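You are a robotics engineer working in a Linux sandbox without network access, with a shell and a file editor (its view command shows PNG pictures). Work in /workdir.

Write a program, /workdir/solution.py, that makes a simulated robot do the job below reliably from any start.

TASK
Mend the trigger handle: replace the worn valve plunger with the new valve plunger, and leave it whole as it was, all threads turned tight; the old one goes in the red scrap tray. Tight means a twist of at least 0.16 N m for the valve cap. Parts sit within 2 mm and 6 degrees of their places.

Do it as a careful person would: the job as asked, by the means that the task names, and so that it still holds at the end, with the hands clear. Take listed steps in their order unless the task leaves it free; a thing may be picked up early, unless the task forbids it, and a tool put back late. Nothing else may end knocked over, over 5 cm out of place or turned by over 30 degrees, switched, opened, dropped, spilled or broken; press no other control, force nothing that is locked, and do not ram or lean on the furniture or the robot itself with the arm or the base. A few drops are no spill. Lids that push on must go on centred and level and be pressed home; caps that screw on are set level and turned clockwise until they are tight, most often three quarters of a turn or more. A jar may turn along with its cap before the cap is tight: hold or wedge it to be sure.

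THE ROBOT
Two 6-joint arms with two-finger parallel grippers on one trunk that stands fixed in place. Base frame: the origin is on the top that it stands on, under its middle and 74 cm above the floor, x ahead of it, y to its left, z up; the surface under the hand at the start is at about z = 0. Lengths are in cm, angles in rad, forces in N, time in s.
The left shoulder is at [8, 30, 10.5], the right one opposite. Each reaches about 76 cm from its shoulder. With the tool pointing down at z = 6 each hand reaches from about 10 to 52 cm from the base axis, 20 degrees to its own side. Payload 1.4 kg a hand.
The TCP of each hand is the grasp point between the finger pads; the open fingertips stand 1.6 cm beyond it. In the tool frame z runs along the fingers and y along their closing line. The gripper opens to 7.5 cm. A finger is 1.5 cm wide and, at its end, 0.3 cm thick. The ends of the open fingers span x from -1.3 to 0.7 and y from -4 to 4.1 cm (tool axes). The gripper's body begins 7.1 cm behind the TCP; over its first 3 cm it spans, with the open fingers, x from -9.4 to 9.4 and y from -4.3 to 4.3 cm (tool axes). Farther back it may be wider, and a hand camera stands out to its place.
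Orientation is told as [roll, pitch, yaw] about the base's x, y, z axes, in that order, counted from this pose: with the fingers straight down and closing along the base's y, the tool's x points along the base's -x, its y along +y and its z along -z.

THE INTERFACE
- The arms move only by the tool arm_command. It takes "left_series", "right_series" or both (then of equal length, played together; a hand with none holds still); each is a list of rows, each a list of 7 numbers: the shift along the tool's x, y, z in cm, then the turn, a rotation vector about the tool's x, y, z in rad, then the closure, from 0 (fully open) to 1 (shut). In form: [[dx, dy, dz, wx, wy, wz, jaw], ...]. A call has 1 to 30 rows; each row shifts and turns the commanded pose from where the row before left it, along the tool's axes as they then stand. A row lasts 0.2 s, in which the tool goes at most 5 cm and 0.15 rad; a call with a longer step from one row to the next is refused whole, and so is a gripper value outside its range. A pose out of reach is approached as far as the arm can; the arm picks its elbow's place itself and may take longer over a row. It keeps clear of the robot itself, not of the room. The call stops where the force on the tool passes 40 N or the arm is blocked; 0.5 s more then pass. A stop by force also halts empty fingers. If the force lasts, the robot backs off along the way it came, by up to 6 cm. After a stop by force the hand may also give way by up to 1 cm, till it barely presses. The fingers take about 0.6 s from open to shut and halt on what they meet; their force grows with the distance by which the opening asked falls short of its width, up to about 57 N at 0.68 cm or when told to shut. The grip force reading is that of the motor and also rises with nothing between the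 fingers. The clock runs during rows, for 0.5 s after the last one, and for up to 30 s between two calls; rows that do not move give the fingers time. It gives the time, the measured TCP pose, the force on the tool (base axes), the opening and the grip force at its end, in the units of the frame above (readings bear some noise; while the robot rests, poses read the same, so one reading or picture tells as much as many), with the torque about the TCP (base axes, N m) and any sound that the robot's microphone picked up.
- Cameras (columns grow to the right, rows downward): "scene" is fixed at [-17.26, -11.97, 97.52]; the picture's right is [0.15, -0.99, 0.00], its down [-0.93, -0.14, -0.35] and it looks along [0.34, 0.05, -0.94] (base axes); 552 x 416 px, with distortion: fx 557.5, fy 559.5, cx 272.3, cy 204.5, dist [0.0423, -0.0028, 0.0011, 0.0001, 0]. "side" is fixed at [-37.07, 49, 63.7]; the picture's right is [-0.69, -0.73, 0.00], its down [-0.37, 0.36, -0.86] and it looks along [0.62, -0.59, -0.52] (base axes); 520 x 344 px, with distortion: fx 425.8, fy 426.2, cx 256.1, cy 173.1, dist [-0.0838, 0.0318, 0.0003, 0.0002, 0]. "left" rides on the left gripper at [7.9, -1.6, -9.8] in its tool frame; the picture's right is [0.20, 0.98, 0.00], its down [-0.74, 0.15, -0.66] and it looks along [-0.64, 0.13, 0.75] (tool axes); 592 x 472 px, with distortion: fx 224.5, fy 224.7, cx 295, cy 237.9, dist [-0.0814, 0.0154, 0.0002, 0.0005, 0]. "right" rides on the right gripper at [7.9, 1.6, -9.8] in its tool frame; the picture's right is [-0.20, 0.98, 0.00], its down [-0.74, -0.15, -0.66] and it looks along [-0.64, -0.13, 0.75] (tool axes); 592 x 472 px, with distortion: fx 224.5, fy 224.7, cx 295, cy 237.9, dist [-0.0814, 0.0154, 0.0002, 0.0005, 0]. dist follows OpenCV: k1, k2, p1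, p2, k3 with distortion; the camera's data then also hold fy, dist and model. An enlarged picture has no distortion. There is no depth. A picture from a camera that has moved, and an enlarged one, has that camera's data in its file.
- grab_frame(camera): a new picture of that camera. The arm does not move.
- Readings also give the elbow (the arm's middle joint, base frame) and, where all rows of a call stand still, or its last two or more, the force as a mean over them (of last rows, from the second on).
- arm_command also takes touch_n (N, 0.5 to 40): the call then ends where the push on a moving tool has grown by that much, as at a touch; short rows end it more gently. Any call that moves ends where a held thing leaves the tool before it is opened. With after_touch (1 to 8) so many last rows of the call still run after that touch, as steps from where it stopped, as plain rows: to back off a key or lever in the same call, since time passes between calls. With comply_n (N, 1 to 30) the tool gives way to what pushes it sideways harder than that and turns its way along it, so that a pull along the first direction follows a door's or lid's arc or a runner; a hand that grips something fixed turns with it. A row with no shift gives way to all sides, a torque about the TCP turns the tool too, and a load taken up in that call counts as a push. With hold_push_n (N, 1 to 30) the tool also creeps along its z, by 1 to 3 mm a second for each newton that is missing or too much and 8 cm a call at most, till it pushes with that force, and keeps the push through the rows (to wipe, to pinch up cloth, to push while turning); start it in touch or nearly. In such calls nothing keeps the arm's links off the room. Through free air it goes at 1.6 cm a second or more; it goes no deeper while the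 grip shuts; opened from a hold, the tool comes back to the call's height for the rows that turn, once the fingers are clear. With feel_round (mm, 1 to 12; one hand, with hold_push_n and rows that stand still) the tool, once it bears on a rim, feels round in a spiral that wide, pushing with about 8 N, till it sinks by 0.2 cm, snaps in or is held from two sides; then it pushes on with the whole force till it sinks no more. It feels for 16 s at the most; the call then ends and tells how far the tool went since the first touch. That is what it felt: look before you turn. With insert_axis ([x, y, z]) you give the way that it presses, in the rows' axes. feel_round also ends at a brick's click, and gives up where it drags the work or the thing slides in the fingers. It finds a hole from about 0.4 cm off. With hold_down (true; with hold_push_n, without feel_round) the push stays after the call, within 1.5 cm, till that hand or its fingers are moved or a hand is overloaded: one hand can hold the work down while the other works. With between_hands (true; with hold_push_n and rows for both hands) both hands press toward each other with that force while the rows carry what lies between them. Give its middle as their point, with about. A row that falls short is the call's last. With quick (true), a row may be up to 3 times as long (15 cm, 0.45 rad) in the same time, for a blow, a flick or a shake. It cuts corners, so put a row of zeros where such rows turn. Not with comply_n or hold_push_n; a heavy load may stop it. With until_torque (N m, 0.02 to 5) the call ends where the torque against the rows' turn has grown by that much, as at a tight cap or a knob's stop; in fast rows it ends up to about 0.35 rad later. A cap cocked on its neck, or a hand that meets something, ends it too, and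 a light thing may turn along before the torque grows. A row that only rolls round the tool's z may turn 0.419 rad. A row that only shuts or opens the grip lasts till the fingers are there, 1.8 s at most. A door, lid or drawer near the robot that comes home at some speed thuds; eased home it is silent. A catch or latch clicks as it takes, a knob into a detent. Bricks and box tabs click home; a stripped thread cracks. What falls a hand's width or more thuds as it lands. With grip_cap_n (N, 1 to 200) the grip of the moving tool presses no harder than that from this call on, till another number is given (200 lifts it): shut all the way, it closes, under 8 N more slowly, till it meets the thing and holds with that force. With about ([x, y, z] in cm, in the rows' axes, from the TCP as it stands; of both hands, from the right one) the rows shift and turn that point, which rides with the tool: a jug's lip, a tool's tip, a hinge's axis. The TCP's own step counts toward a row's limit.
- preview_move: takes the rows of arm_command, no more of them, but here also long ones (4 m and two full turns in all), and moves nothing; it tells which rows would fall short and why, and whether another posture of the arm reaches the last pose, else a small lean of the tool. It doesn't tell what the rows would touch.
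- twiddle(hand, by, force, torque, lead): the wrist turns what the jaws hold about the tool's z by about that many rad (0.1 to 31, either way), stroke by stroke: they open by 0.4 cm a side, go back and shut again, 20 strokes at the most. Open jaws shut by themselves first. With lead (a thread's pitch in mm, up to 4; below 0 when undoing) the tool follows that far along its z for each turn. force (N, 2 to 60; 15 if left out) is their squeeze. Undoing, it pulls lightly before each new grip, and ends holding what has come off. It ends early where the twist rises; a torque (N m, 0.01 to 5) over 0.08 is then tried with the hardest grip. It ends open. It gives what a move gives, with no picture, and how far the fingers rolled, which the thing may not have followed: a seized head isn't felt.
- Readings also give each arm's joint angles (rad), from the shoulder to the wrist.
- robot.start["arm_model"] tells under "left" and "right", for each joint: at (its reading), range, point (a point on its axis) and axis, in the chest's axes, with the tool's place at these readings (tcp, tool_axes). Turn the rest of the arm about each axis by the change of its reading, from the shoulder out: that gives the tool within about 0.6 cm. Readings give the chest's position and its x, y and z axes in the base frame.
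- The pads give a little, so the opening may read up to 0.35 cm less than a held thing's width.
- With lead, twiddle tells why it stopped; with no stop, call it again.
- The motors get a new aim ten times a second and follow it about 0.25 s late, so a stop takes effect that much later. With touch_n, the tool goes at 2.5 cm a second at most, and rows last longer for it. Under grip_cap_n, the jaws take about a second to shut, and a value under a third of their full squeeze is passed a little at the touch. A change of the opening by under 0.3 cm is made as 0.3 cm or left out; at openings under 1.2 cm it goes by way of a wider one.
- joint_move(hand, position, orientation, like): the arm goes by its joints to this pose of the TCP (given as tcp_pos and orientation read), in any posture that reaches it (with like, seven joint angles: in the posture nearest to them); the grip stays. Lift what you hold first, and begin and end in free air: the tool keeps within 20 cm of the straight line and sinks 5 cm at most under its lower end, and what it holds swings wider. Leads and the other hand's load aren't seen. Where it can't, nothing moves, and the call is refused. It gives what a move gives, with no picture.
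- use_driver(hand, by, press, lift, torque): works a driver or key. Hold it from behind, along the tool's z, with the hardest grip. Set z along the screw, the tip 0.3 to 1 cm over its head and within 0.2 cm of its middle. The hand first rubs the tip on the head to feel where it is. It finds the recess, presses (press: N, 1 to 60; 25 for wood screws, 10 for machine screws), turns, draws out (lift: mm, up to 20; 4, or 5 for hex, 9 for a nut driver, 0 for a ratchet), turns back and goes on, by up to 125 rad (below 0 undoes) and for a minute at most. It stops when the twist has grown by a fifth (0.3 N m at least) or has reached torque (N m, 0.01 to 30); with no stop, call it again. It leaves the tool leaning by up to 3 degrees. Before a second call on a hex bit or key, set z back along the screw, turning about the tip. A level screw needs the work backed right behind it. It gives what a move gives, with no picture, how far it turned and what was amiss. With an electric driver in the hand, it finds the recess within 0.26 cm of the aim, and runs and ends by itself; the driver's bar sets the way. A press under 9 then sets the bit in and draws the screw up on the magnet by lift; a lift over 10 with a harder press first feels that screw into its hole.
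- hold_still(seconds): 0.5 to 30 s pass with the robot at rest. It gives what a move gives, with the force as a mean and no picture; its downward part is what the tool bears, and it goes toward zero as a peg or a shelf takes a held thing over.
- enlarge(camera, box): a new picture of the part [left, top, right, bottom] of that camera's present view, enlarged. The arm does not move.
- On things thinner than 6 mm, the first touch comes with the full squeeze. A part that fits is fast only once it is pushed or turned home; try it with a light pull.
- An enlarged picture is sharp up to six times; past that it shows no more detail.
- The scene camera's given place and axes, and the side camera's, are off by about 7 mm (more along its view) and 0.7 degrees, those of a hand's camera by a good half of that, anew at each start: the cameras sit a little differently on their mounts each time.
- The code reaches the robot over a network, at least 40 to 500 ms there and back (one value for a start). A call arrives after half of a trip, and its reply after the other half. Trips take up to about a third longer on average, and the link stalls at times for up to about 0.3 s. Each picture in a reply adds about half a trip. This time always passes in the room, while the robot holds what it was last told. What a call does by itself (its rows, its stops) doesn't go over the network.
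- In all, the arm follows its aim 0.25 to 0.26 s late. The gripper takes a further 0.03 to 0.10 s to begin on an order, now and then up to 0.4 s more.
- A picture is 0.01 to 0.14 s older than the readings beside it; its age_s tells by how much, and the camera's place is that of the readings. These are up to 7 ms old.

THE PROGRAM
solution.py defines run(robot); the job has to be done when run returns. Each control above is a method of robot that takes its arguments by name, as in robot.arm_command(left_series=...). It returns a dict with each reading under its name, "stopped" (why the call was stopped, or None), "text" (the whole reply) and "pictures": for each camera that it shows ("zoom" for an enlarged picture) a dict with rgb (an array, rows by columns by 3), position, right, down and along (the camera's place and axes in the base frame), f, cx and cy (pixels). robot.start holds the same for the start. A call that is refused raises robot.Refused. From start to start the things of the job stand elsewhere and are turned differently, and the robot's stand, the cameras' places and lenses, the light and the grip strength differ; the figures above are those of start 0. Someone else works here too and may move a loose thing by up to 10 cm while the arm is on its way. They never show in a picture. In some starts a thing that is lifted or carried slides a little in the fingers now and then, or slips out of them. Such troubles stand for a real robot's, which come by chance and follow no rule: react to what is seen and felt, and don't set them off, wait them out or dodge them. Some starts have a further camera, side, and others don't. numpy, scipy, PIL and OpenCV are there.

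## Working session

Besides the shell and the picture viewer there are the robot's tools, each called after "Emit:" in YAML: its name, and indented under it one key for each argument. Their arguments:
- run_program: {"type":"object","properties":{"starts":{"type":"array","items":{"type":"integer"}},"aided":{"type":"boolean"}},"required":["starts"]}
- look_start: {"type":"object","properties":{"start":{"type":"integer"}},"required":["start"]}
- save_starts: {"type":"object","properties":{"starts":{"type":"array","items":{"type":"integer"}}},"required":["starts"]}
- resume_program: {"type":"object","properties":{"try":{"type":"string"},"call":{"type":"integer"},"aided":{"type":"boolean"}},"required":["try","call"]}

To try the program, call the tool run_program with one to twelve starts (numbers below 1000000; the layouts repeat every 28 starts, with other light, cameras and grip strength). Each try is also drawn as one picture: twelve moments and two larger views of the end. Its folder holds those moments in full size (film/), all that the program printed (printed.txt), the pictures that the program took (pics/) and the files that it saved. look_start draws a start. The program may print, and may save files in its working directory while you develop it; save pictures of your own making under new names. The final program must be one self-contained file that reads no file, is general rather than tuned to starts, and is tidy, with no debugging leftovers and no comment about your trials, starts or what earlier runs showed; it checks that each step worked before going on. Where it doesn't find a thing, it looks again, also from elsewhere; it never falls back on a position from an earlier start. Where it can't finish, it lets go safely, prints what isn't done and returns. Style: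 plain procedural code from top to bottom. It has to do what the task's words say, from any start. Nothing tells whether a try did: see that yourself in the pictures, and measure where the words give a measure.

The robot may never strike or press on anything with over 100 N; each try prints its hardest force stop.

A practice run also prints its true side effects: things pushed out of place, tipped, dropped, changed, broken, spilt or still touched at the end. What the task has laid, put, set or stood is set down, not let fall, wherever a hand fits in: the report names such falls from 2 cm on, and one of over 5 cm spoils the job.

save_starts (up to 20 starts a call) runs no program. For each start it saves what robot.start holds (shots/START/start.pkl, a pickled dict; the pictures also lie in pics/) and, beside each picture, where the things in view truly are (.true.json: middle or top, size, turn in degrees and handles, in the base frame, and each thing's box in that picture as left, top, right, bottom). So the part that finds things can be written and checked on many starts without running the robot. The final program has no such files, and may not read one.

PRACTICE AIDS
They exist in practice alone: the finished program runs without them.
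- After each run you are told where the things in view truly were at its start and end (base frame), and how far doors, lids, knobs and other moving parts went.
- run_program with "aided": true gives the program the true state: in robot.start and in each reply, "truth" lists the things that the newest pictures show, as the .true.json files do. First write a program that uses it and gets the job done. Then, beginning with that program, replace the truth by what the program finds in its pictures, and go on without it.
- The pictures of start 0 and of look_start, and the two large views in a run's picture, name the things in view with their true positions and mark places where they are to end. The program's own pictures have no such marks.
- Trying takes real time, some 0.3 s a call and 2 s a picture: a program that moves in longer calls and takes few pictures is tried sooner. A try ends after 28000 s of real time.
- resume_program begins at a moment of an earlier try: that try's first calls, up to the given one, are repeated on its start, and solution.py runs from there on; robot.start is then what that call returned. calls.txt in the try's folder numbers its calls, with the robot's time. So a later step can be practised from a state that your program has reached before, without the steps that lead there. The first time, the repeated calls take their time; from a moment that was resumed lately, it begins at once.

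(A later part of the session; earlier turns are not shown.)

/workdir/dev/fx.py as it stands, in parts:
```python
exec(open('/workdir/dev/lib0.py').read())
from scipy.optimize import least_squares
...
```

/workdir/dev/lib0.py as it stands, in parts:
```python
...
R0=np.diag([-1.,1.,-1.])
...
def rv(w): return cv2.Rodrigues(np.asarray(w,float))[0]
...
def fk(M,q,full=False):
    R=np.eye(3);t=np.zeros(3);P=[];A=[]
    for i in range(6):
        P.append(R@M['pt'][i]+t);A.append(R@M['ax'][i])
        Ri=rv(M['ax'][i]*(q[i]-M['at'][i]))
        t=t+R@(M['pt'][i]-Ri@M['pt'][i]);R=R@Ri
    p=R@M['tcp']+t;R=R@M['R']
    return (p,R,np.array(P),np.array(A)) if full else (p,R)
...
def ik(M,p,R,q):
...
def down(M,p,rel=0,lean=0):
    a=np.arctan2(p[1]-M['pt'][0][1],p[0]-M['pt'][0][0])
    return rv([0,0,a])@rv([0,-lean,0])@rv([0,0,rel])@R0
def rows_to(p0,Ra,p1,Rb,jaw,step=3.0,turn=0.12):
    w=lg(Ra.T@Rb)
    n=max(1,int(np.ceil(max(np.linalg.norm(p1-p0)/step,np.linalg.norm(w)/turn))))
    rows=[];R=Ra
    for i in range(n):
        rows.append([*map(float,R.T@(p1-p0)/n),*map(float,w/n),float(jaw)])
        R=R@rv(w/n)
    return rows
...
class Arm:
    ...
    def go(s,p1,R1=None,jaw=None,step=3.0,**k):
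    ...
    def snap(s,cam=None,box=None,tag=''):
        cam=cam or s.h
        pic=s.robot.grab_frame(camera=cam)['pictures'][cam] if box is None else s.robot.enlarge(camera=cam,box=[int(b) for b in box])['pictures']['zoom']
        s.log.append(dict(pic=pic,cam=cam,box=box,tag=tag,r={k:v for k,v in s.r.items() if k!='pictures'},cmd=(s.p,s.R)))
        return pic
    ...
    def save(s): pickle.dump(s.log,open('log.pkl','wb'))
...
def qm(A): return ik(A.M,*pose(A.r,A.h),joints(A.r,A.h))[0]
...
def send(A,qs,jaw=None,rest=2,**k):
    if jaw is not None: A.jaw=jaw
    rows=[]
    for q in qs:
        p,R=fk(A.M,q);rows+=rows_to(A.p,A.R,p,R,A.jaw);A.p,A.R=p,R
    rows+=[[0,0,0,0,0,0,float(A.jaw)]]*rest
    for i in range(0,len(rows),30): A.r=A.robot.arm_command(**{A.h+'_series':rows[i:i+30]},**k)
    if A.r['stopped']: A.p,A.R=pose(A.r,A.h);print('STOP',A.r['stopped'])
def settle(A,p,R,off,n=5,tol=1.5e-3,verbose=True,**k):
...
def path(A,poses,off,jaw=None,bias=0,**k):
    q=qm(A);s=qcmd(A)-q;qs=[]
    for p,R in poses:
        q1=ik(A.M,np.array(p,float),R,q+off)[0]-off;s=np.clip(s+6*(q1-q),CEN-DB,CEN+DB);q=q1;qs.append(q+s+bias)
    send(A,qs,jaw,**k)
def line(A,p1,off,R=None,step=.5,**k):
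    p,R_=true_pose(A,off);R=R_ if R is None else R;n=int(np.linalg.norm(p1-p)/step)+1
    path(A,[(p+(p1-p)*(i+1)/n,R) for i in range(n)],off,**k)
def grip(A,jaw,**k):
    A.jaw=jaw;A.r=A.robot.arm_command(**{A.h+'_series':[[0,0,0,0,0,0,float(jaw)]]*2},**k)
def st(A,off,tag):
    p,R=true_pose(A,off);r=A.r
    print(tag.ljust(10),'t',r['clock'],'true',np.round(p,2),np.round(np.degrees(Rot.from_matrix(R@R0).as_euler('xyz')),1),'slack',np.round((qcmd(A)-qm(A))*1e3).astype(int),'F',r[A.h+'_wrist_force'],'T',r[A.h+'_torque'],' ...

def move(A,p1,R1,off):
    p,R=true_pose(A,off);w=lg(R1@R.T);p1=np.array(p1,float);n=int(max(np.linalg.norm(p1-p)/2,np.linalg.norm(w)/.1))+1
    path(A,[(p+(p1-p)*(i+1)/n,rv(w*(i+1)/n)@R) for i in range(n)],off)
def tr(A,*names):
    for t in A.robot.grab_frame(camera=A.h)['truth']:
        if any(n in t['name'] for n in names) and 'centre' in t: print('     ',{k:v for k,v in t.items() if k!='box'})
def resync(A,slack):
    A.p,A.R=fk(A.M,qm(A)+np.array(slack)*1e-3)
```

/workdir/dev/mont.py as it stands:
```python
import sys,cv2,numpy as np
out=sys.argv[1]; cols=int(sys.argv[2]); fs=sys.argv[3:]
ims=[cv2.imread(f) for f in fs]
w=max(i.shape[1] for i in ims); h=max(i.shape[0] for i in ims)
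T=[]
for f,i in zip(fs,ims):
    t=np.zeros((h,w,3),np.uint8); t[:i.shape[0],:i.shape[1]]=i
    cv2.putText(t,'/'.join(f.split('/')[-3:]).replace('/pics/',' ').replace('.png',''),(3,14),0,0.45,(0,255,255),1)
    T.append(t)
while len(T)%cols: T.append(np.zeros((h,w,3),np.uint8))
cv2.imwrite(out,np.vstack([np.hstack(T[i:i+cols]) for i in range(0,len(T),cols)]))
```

View /workdir/dev/m.png

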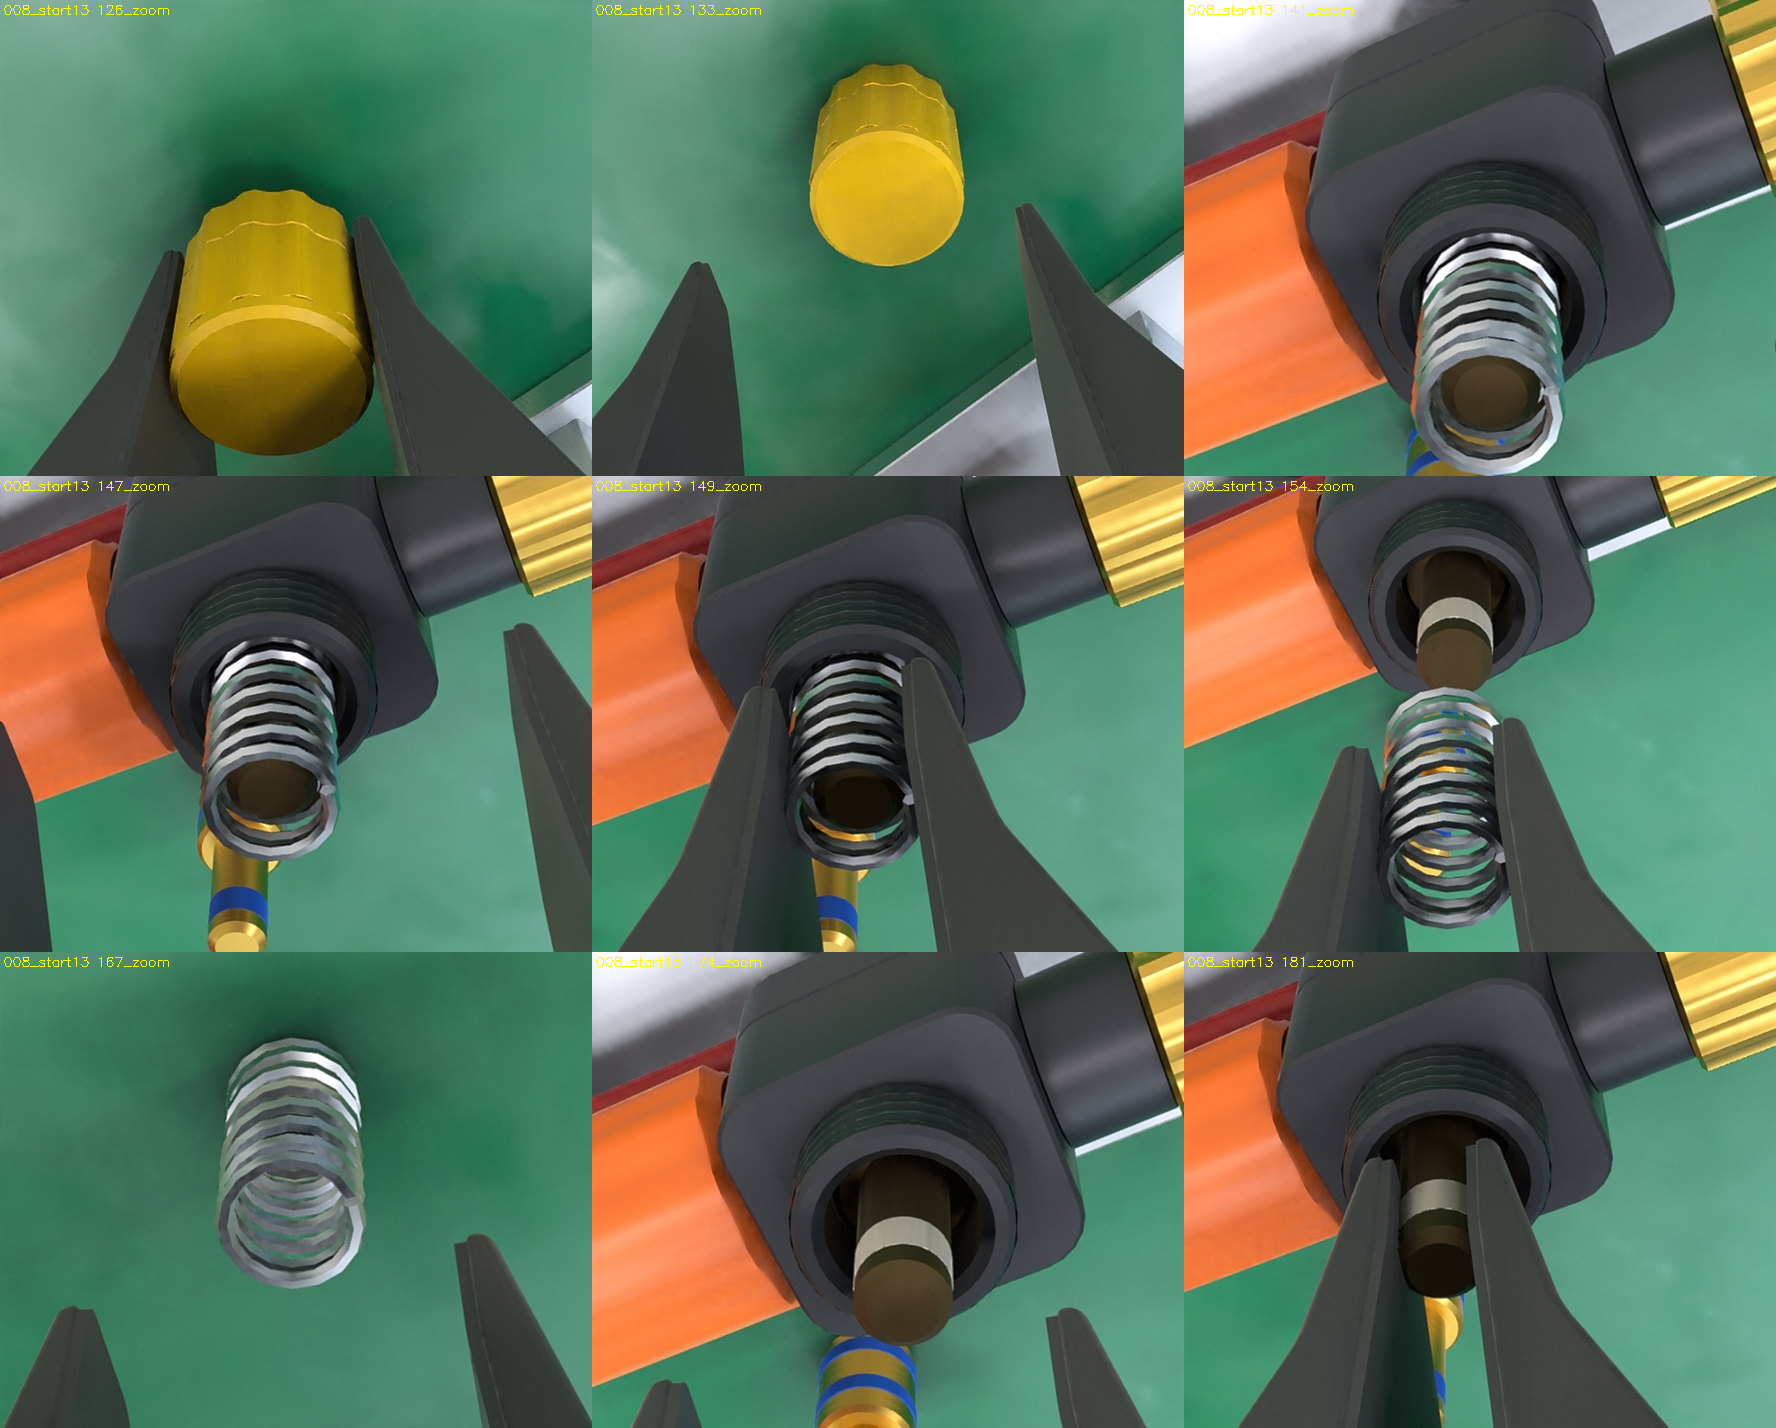

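```bash
cd /workdir
tail -3 runs/008_start13/calls.txt; python3 - <<'E'
s=open('dev/lib0.py').read()
s=s.replace("""        p,R=fk(A.M,q);rows+=rows_to(A.p,A.R,p,R,A.jaw);A.p,A.R=p,R
""","""        p,R=fk(A.M,q)
        for row in rows_to(A.p,A.R,p,R,A.jaw,4,.145):
            row=np.r_[np.round(row[:3],2),np.round(row[3:],3)];A.p=A.p+A.R@row[:3];A.R=A.R@rv(row[3:6]);rows.append([float(v) for v in row])
""")
open('dev/lib0.py','w').write(s)
E
cat dev/lib0.py > solution.py; cat >> solution.py <<'E'
def run(robot):
    off=np.radians([0.787,0.225,-1.056,0.536,0.662,-4.61]);Z=np.array([0,0,1.])
    A=Arm(robot,'right');M=A.M;C=np.array([39.3,-24.4,0]);A.r=robot.hold_still(seconds=.5);resync(A,[7,-11,0,4,7,8]);A.jaw=1;CEN[2]=8e-3;CEN[3]=-5e-3
    K=np.array([28.15,-27.1,0.]);S=np.array([23,-21.25,0.]);B=[220,140,380,270];N=np.array([45.2,-22.8,0]);W=np.array([34,-32,0.])
    R=down(M,W,0);move(A,W+13*Z,R,off);move(A,W+6*Z,R,off);line(A,W+5*Z,off,R);grip(A,.6);line(A,W+8*Z,off,R);A.snap(box=[250,140,350,220],tag='worntable');line(A,W+12*Z,off,R,step=1.5)
    move(A,N+13*Z,down(M,N,0,.2),off);R=down(M,N,0);move(A,N+8*Z,R,off);settle(A,N+7.5*Z,R,off,3,verbose=False);st(A,off,'above');A.snap(box=[250,140,350,220],tag='new')
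    line(A,N+5*Z,off,R);settle(A,N+4.9*Z,R,off,4,verbose=False);st(A,off,'at');A.snap(box=[250,150,350,230],tag='new2')
    grip(A,1,grip_cap_n=25);st(A,off,'grip');line(A,N+8*Z,off,R);A.snap(box=[250,150,350,230],tag='newheld');move(A,N+13.5*Z,down(M,N,0,.2),off)
    R=down(M,C,0.3);move(A,C+13*Z,R,off);settle(A,C+12.2*Z,R,off,5,verbose=False);st(A,off,'over');tr(A,'new');A.snap(box=[250,150,350,230],tag='newover')
    for z in (11.7,11.2,10.5,9.8,9.2,8.8,8.4): line(A,C+z*Z,off,R,step=.25);st(A,off,'ins')
    tr(A,'new');grip(A,.6);line(A,C+11.5*Z,off,R);A.snap(box=[255,150,335,214],tag='newseated');line(A,C+13*Z,off,R)
    R=down(M,S,0);move(A,S+12*Z,R,off);move(A,S+5*Z,R,off);settle(A,S+2.95*Z,R,off,5,verbose=False);grip(A,1,grip_cap_n=12);st(A,off,'spr');line(A,S+13*Z,off,R,step=1.5)
    R=down(M,C,0.3);move(A,C+13*Z,R,off);settle(A,C+11.9*Z,R,off,5,verbose=False);st(A,off,'over');tr(A,'spring');A.snap(box=[250,160,350,240],tag='sprover')
    for z in (11.4,10.9,10.2,9.5,9.1): line(A,C+z*Z,off,R,step=.25);st(A,off,'ins')
    grip(A,.35);line(A,C+13*Z,off,R);tr(A,'spring','new')
    R=down(M,K,0);move(A,K+12*Z,R,off);move(A,K+5*Z,R,off);settle(A,K+2.7*Z,R,off,5,verbose=False);grip(A,1,grip_cap_n=35);st(A,off,'cap');line(A,K+13*Z,off,R,step=1.5)
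    R=down(M,C,1.3);move(A,C+12.8*Z,R,off);settle(A,C+12*Z,R,off,4,verbose=False);line(A,C+10.3*Z,off,R);settle(A,C+10.1*Z,R,off,4,verbose=False);st(A,off,'over');tr(A,'cap');A.snap(box=B,tag='capover')
    for z in (9.7,9.3,8.9,8.5): line(A,C+z*Z,off,R,step=.25);st(A,off,'ins')
    tr(A,'cap');A.snap(box=B,tag='capon')
    A.save()
E
```

```text
156 307.6 s arm_command
157 307.8 s grab_frame
158 308.2 s enlarge
```

Emit:
resume_program:
  try: "008_start13"
  call: 158
  aided: true

```text
start 13: the program ran to its end; ended at 464 s after 96 calls; force stops 0; side effects: th cap is still touched; picture: runs/009_start13/film.png
truly, at the start (base frame, cm): new valve plunger middle [45.1, -22.8, 2.3], turned -139.0 degrees; valve cap middle [39.2, -24.4, 7.6], turned 135.0 degrees; red scrap tray top [60.5, -31.2, 0.4], turned 98.0 degrees; red scrap tray middle [60.5, -31.2, 1.5], turned 98.0 degrees; leaflet middle [24.3, -55.1, 13.3], turned 140.0 degrees; spares board middle [24.4, -6.0, 0.8], turned 135.0 degrees
truly, at the end (base frame, cm): new valve plunger middle [48.4, -21.6, 0.7], turned -74.0 degrees; valve cap middle [39.2, -24.4, 8.2], turned -128.0 degrees; red scrap tray top [60.5, -31.2, 0.4], turned 98.0 degrees; red scrap tray middle [60.5, -31.2, 1.5], turned 98.0 degrees; spares board middle [24.4, -6.0, 0.8], turned 135.0 degrees; leaflet middle [24.3, -55.1, 13.3], turned 140.0 degrees
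r       t 406.7 true [ 39.28 -24.49  11.72] [ 0.1  0.3 26.7] slack [  4 -49  -3   8   1  11] F [0.3, -0.2, -2.9] T [-0.03, -0.08, 0.03] gap 1.3 10.2  
      {'name': 'valve spring', 'centre': [39.3, -24.4, 10.0], 'size': [1.4, 1.4, 2.6], 'yaw': 131.0, 'tilt': 1, 'foot_top_z': [8.7, 11.3]}
ins        t 409.0 true [ 39.32 -24.38  11.07] [ 0.   0.3 26.9] slack [  7 -32  23 -14   4  13] F [5.9, 1.8, 3.1] T [0.0, 0.1, 0.01] gap 1.3 10.1  
ins        t 410.4 true [ 39.33 -24.48  10.67] [ 0.1  0.3 26.7] slack [  3 -35  26 -18  -4  14] F [6.3, 1.4, 3.3] T [-0.1, 0.09, -0.04] gap 1.3 10.2  
ins        t 411.9 true [ 39.32 -24.31  10.03] [ 0.   0.3 26.9] slack [  5 -35  29 -20  -2  11] F [6.0, 0.7, 2.0] T [-0.02, 0.07, 0.02] gap 1.3 9.9  
ins        t 413.7 true [ 39.38 -24.55   9.44] [ 0.1  0.2 26.5] slack [ -3 -35  34 -23  -6   4] F [5.8, 1.8, 2.3] T [-0.04, 0.06, -0.02] gap 1.3 9.9  
ins        t 415.3 true [ 39.37 -24.37   9.12] [ 0.1  0.1 26.9] slack [  8 -33  34 -23   1  10] F [6.2, 1.7, 4.1] T [0.02, 0.08, 0.01] gap 1.3 9.8  
      {'name': 'new valve plunger', 'centre': [48.4, -21.6, 0.7], 'size': [1.5, 1.5, 4.5], 'yaw': -74.0, 'tilt': 90, 'foot_top_z': [-0.2, 1.6]}
      {'name': 'valve spring', 'centre': [39.3, -24.5, 7.5], 'size': [1.4, 1.4, 2.6], 'yaw': 131.0, 'tilt': 0, 'foot_top_z': [6.2, 8.8]}
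cap        t 433.2 true [ 28.14 -27.04   2.68] [0.1 0.  7.6] slack [  4 -47   7   6   1  -1] F [1.9, 0.2, -0.7] T [0.0, -0.05, -0.06] gap 2.91 32.7  
over       t 452.9 true [ 39.28 -24.54  10.45] [-0.3 -0.  84. ] slack [ -4   1  49 -39  -8  15] F [3.3, 3.3, 11.4] T [0.02, -0.02, 0.03] gap 2.9 32.3  
      {'name': 'valve cap', 'centre': [39.1, -24.5, 9.3], 'size': [3.0, 3.0, 3.2], 'yaw': -128.0, 'tilt': 1, 'foot_top_z': [7.7, 11.0]}
ins        t 455.6 true [ 39.3  -24.42  10.43] [-0.4 -0.  84.2] slack [  7  16  46 -39  -9  13] F [2.5, 0.5, 12.3] T [0.04, -0.04, 0.08] gap 2.9 31.9  
ins        t 457.8 true [ 39.33 -24.49  10.41] [-0.4  0.1 84.1] slack [  4  17  59 -53 -12  13] F [3.4, 1.0, 15.1] T [0.04, -0.06, 0.07] gap 2.9 32.2  
ins        t 460.4 true [ 39.38 -24.48  10.38] [-0.9  0.  84.1] slack [  7  23  66 -59 -13  12] F [2.3, 1.9, 16.8] T [0.05, -0.08, 0.1] gap 2.9 32.3  
ins        t 463.1 true [ 39.39 -24.32   9.28] [-0.1 -0.1 84.1] slack [  5   8  58 -49  -7  11] F [6.7, 2.6, 14.9] T [-0.03, 0.42, 0.06] gap 2.9 32.3  
      {'name': 'valve cap', 'centre': [39.2, -24.4, 8.2], 'size': [3.0, 3.0, 3.2], 'yaw': -128.0, 'tilt': 0, 'foot_top_z': [6.6, 9.8]}
```

```bash
cd /workdir; d=$(ls -d runs/* | tail -1); cut -c1-200 $d/printed.txt | head -22; python3 dev/mont.py dev/m.png 3 $(ls $d/pics/*zoom.png | tail -n 9); tail -1 $d/calls.txt
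```

```text
above      t 330.9 true [ 45.14 -22.94   7.23] [ 0.1  0.7 10.3] slack [ -2 -55  32  -1  16   4] F [4.7, 1.6, -0.8] T [0.09, -0.07, -0.01] gap 3.01 0.1  
at         t 338.9 true [ 44.91 -22.86   4.47] [ 0.1  1.  10.4] slack [  4 -53  31 -13  17   3] F [11.3, 1.1, 1.3] T [0.0, 0.07, 0.01] gap 3.01 0.0  
grip       t 341.5 true [ 44.77 -22.86   4.41] [ 0.1  1.1 10.5] slack [  3 -50  23 -11  16   4] F [10.0, 1.3, 1.0] T [0.07, 0.11, -0.01] gap 0.82 23.6  
over       t 355.2 true [ 39.55 -24.37  11.81] [ 0.1  0.1 26.7] slack [  8 -58  44  15   9  25] F [10.4, 0.4, 3.4] T [0.03, 0.07, 0.08] gap 0.82 23.5  
      {'name': 'new valve plunger', 'centre': [40.1, -24.2, 9.7], 'size': [1.5, 1.5, 4.5], 'yaw': -120.0, 'tilt': 5, 'foot_top_z': [7.4, 12.0]}
ins        t 357.6 true [ 39.65 -24.32  11.69] [ 0.1 -0.3 26.8] slack [  9 -39  43 -19   9  13] F [5.8, 0.2, 3.5] T [-0.01, 0.09, 0.0] gap 0.82 23.5  
ins        t 359.4 true [ 39.67 -24.33  11.29] [ 0.1 -0.4 26.8] slack [  9 -37  45 -21  10  13] F [9.6, 1.3, 6.5] T [0.02, 0.05, -0.01] gap 0.82 24.4  
ins        t 361.3 true [ 39.63 -24.31  11.24] [-0.2 -1.4 26.8] slack [  9 -19  47 -24  10  13] F [8.0, 1.2, 8.7] T [0.01, 0.03, 0.01] gap 0.82 23.6  
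ins        t 363.7 true [ 39.62 -24.32  11.22] [-0.5 -1.9 26.9] slack [  5  -7  59 -37   8  11] F [7.6, 1.3, 13.2] T [0.01, 0.03, 0.02] gap 0.82 23.9  
ins        t 366.7 true [ 39.65 -24.39  11.19] [-0.6 -2.1 26.8] slack [  6  -2  75 -54   7  12] F [5.8, 1.1, 14.0] T [0.0, -0.02, 0.02] gap 0.82 23.5  
ins        t 369.9 true [ 39.59 -24.31  11.13] [-0.8 -2.7 26.9] slack [  7  12  70 -52   5  12] F [5.2, 1.2, 16.6] T [-0.02, -0.02, 0.04] gap 0.82 23.1  
ins        t 373.5 true [ 39.62 -24.5   11.14] [-0.9 -3.2 26.6] slack [  2  21  75 -58  -1   9] F [5.1, 2.7, 17.9] T [-0.06, -0.01, 0.03] gap 0.82 23.1  
      {'name': 'new valve plunger', 'centre': [40.1, -24.2, 9.3], 'size': [1.5, 1.5, 4.5], 'yaw': -120.0, 'tilt': 8, 'foot_top_z': [6.9, 11.7]}
spr        t 394.3 true [ 23.03 -21.22   2.99] [ 0.3 -0.4 27.1] slack [ 19 -38  -6   2  19  25] F [1.2, 0.6, 0.4] T [0.04, 0.04, 0.04] gap 1.3 10.3  
over       t 406.7 true [ 39.28 -24.49  11.72] [ 0.1  0.3 26.7] slack [  4 -49  -3   8   1  11] F [0.3, -0.2, -2.9] T [-0.03, -0.08, 0.03] gap 1.3 10.2  
      {'name': 'valve spring', 'centre': [39.3, -24.4, 10.0], 'size': [1.4, 1.4, 2.6], 'yaw': 131.0, 'tilt': 1, 'foot_top_z': [8.7, 11.3]}
ins        t 409.0 true [ 39.32 -24.38  11.07] [ 0.   0.3 26.9] slack [  7 -32  23 -14   4  13] F [5.9, 1.8, 3.1] T [0.0, 0.1, 0.01] gap 1.3 10.1  
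ins        t 410.4 true [ 39.33 -24.48  10.67] [ 0.1  0.3 26.7] slack [  3 -35  26 -18  -4  14] F [6.3, 1.4, 3.3] T [-0.1, 0.09, -0.04] gap 1.3 10.2  
ins        t 411.9 true [ 39.32 -24.31  10.03] [ 0.   0.3 26.9] slack [  5 -35  29 -20  -2  11] F [6.0, 0.7, 2.0] T [-0.02, 0.07, 0.02] gap 1.3 9.9  
ins        t 413.7 true [ 39.38 -24.55   9.44] [ 0.1  0.2 26.5] slack [ -3 -35  34 -23  -6   4] F [5.8, 1.8, 2.3] T [-0.04, 0.06, -0.02] gap 1.3 9.9  
ins        t 415.3 true [ 39.37 -24.37   9.12] [ 0.1  0.1 26.9] slack [  8 -33  34 -23   1  10] F [6.2, 1.7, 4.1] T [0.02, 0.08, 0.01] gap 1.3 9.8  
      {'name': 'new valve plunger', 'centre': [48.4, -21.6, 0.7], 'size': [1.5, 1.5, 4.5], 'yaw': -74.0, 'tilt': 90, 'foot_top_z': [-0.2, 1.6]}
254 463.8 s enlarge
```

View /workdir/dev/m.png

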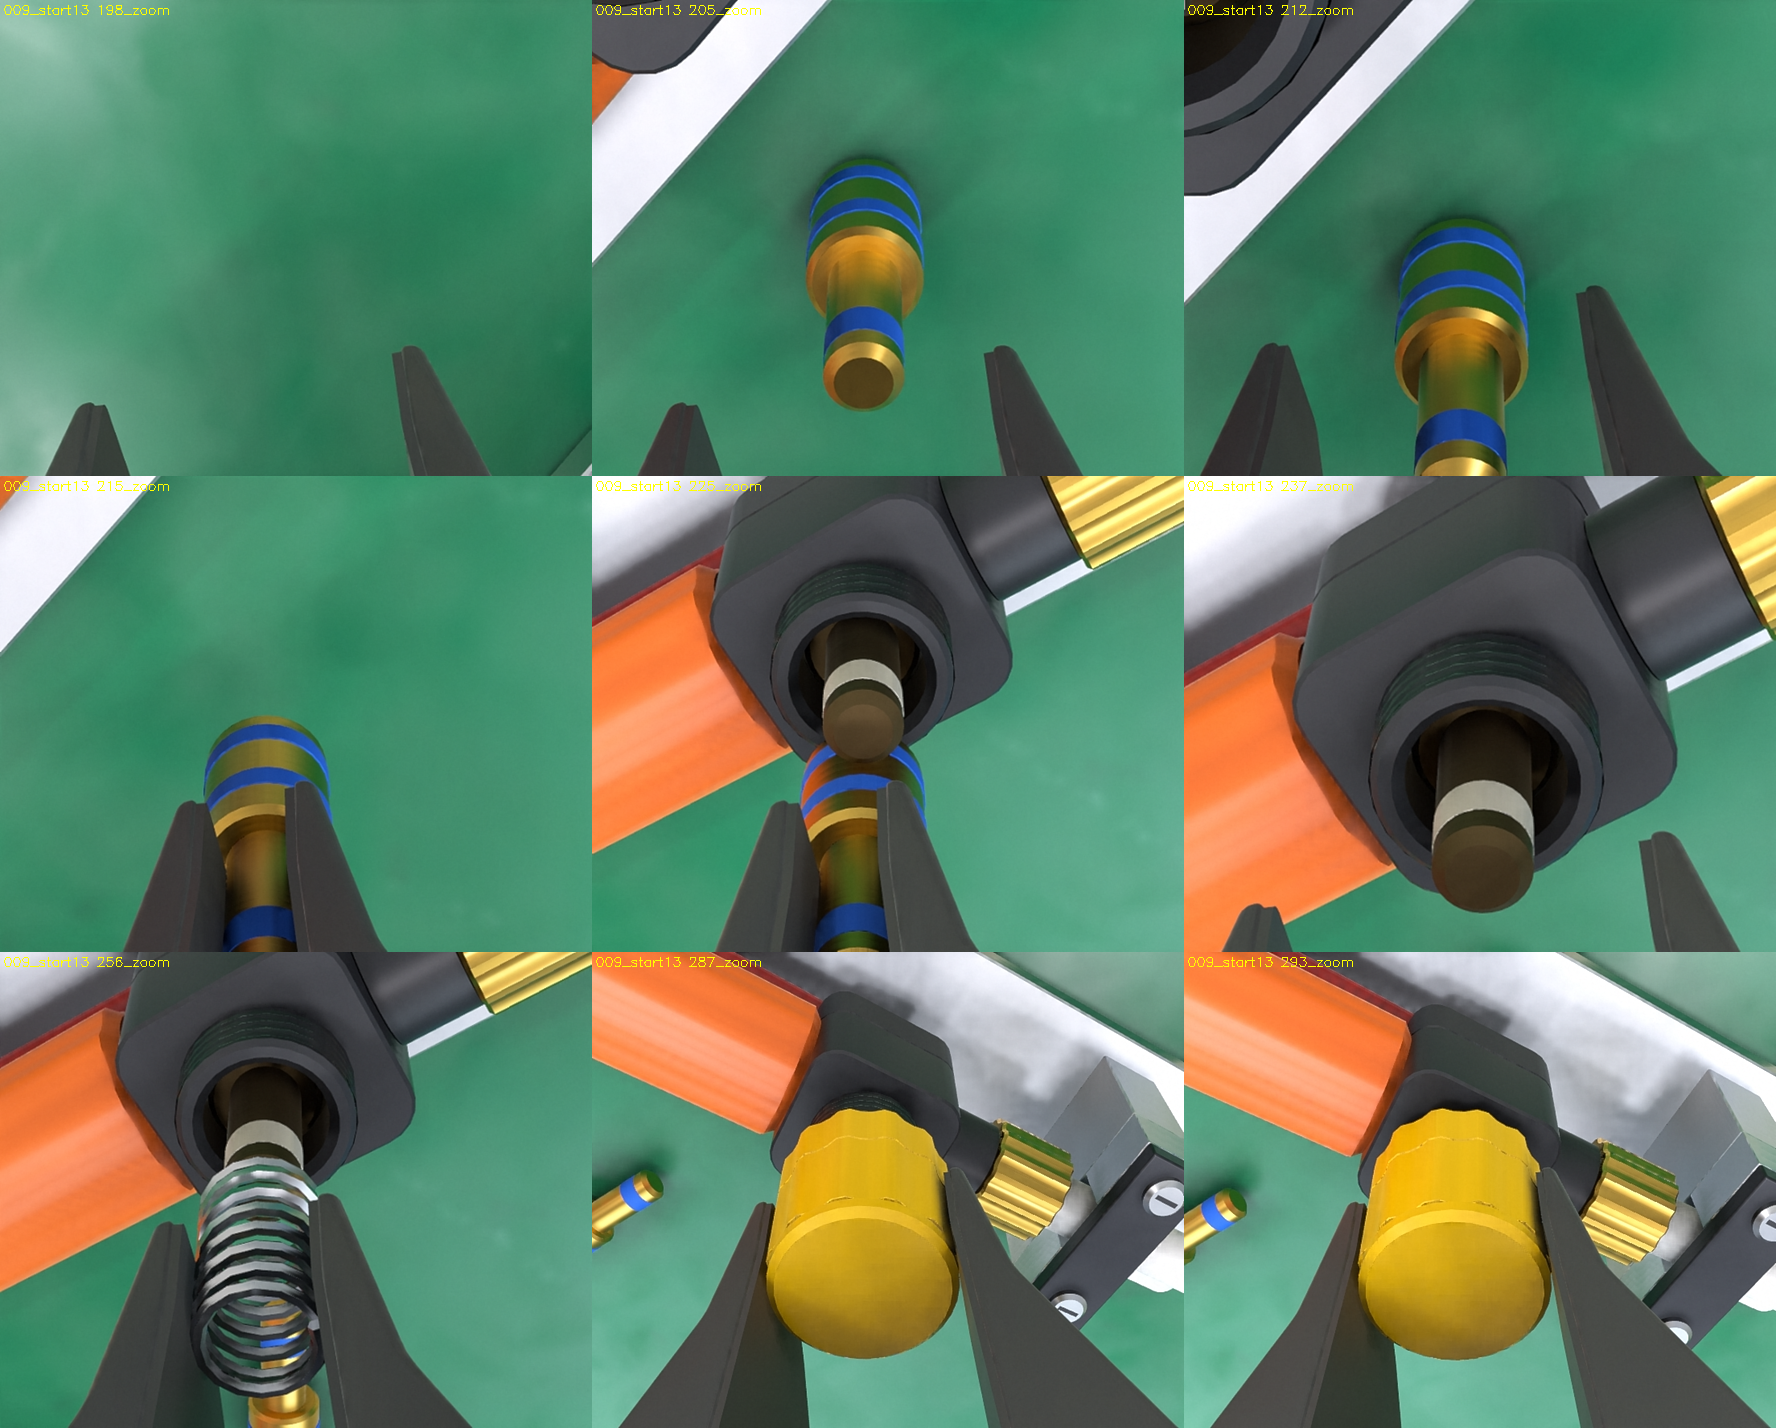

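```bash
cd /workdir; ls runs/009_start13/pics | tr '\n' ' ' | sed 's/[0-9]*_[a-z]*.json//g' | tail -c 500; echo; sed -n '152,166p' runs/009_start13/calls.txt; ls runs/009_start13/film; python3 - <<'E'
import pickle
L=pickle.load(open('/workdir/runs/009_start13/log.pkl','rb'))
print(L[0]['r']['text'][-600:])
E
cat dev/lib0.py > solution.py; cat >> solution.py <<'E'
def run(robot):
    off=np.radians([0.787,0.225,-1.056,0.536,0.662,-4.61]);Z=np.array([0,0,1.]);CEN[:]=0
    A=Arm(robot,'right');M=A.M;C=np.array([39.3,-24.4,0]);R=down(M,C,0)
    qT=ik(M,C+12*Z,R,qm(A))[0];d=np.array([1,1,1,-1,1,1])*.05
    def test(tag):
        send(A,[qT-d*[1,1,1,1,1,1]*x for x in (1,1,.6,.3,0)]);a=qT-qm(A)
        send(A,[qT+d*x*[1,.7,.7,1,1,1] for x in (1,1,.6,.3,0)]);b=qT-qm(A)
        print(tag,A.r['clock'],'centre',np.round((a+b)*500).astype(int),'half',np.round((a-b)*500).astype(int),flush=True)
    A.go(A.p+Z);test('start');test('again')
    robot.hold_still(seconds=30);test('wait')
    for i in range(2):
        for a,b in ((0,1.3),(1.3,-1.3),(-1.3,0)): path(A,[(C+12*Z,down(M,C,x)) for x in np.linspace(a,b,20)[1:]],off)
    test('rolls')
    for i in range(3): grip(A,1);grip(A,.3)
    test('grips')
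    grip(A,1);line(A,C+11*Z,off,R);line(A,C+10*Z,off,R);st(A,off,'press');line(A,C+9.5*Z,off,R);st(A,off,'press');line(A,C+12.5*Z,off,R);test('pressed')
    grip(A,.3);line(A,C+8.9*Z,off,R)
    for i in range(3):
        grip(A,1,grip_cap_n=35);line(A,C+9.8*Z,off,R);st(A,off,'pull');send(A,[qm(A)]);grip(A,.3)
    line(A,C+12.5*Z,off,R);test('pulled')
    p,Rr=fk(M,qT);A.r=robot.joint_move(hand='right',position=[float(v) for v in p],orientation=[float(v) for v in Rot.from_matrix(Rr@R0).as_euler('xyz')]);A.p,A.R=p,Rr;st(A,off,'jm');test('jointmove')
E
```

```text
 190_zoom.png  198_zoom.png  205_zoom.png  212_zoom.png  215_zoom.png  223_right.png  225_zoom.png  233_right.png  237_zoom.png  255_right.png  256_zoom.png  265_right.png  286_right.png  287_zoom.png  292_right.png  293_zoom.png 
152 301.7 s arm_command
153 303.2 s arm_command
154 304.6 s arm_command
155 306.2 s arm_command
156 307.8 s arm_command
157 308.0 s grab_frame
158 308.4 s enlarge
159 309.8 s hold_still
160 312.3 s arm_command
161 314.3 s arm_command
162 315.9 s arm_command
163 317.3 s arm_command
164 319.9 s arm_command
165 320.1 s enlarge
166 322.2 s arm_command
00_216s.png
01_228s.png
02_258s.png
03_272s.png
04_287s.png
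05_303s.png
06_338s.png
07_355s.png
08_375s.png
09_397s.png
10_443s.png
11_464s.png
eft_joint angles: [0.012, 0.438, 0.0, 1.339, 1.375, 1.559, 0.019]
left_elbow: [19.19, 29.79, 34.41]
right_tcp_pos: [33.7, -31.86, 7.16]
right_orientation: [0.011, 0.026, -0.166]
right_wrist_force: [-0.2, 0.2, -3.8]
right_mean force: [-0.32, 0.1, -4.12]
right_torque: [-0.03, -0.09, 0.1]
right_finger_gap: 3.01
right_gripper_force: 0.1
right_joint angles: [-0.086, 0.23, 0.0, 1.784, 1.152, 1.559, 0.08]
right_elbow: [14.0, -30.69, 36.2]
right joints allow a turn about the tool's z of: [2.094, -2.269]
chest position: [-0.0, -0.01, 10.5]
chest axes: [[1.0, 0.0, 0.0], [0.0, 1.0, 0.0], [0.0, 0.0, 1.0]]
```

Emit:
run_program:
  starts: [13]

```text
start 13: the program ran to its end; ended at 143 s after 51 calls; force stops 0; side effects: none; picture: runs/010_start13/film.png
truly, at the start (base frame, cm): new valve plunger middle [45.1, -22.8, 2.3], turned -139.0 degrees; valve cap middle [39.2, -24.4, 7.6], turned 135.0 degrees; red scrap tray top [60.5, -31.2, 0.4], turned 98.0 degrees; red scrap tray middle [60.5, -31.2, 1.5], turned 98.0 degrees; leaflet middle [24.3, -55.1, 13.3], turned 140.0 degrees; spares board middle [24.4, -6.0, 0.8], turned 135.0 degrees
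truly, at the end (base frame, cm): new valve plunger middle [45.1, -22.8, 2.3], turned -139.0 degrees; valve cap middle [39.2, -24.4, 7.6], turned 135.0 degrees; red scrap tray top [60.5, -31.2, 0.4], turned 98.0 degrees; red scrap tray middle [60.5, -31.2, 1.5], turned 98.0 degrees; spares board middle [24.4, -6.0, 0.8], turned 135.0 degrees; leaflet middle [24.3, -55.1, 13.3], turned 140.0 degrees
go [ 39.82 -29.34  13.09] err [-0.09  0.05 -0.54] [ 0.001  0.115 -0.   ] F [-5.2, 1.2, -4.1] gap 7.5 
start 5.4 centre [ 1  3 -4 -2  1  1] half [  7  20  14 -10  14  15]
again 9.7 centre [  3  -3  13 -11  -1   1] half [  6  15  22 -16  13  14]
wait 44.8 centre [1 1 3 1 0 0] half [  7  24  10 -16  12  16]
rolls 79.4 centre [-1 -1  0 -1 -2  0] half [  8  14  20 -15  16  17]
grips 93.2 centre [-1  1  2 -3 -1  2] half [  9  19  10 -11  15  17]
press      t 98.1 true [ 39.17 -24.5   11.02] [-0.3 -0.5 10.2] slack [  7  21  40 -41 -12  22] F [6.2, -0.8, 10.5] T [-0.05, 0.1, 0.1] gap 0.0 42.1  
press      t 100.0 true [ 39.19 -24.56  10.97] [-0.3 -0.9 10. ] slack [  2  41  47 -48 -13  21] F [4.0, -0.1, 14.0] T [-0.01, 0.1, 0.13] gap 0.0 42.8  
pressed 106.3 centre [-2  0  7 -9 -1 -2] half [  6  19  14 -12  11  16]
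pull       t 114.0 true [ 39.08 -24.33   8.58] [0.1 1.  9.8] slack [  5 -24 -55  44   8  14] F [-9.6, -2.7, -13.6] T [0.16, 0.02, 0.09] gap 2.91 31.8  
pull       t 120.7 true [ 39.09 -24.4    8.56] [0.1 1.1 9.7] slack [  3 -22 -52  41   8  13] F [-12.9, -2.3, -14.8] T [0.22, -0.16, 0.1] gap 2.91 31.9  
pull       t 127.2 true [ 39.09 -24.35   8.58] [0.1 1.1 9.7] slack [ -1 -21 -51  40   9  10] F [-12.2, -2.0, -13.9] T [0.15, -0.06, 0.03] gap 2.9 33.1  
pulled 137.6 centre [ 0  0  2 -4  2 -1] half [  8  19  15 -11  14  15]
jm         t 138.6 true [ 39.41 -24.37  11.44] [-1.3  1.1 14.5] slack [ -7 -17 -14   8 -12 -14] F [1.4, 2.6, -1.4] T [-0.05, -0.07, -0.09] gap 5.2 0.0  
jointmove 142.9 centre [ 1 -1  1 -4  1  0] half [  6  17  19 -13  13  16]
```

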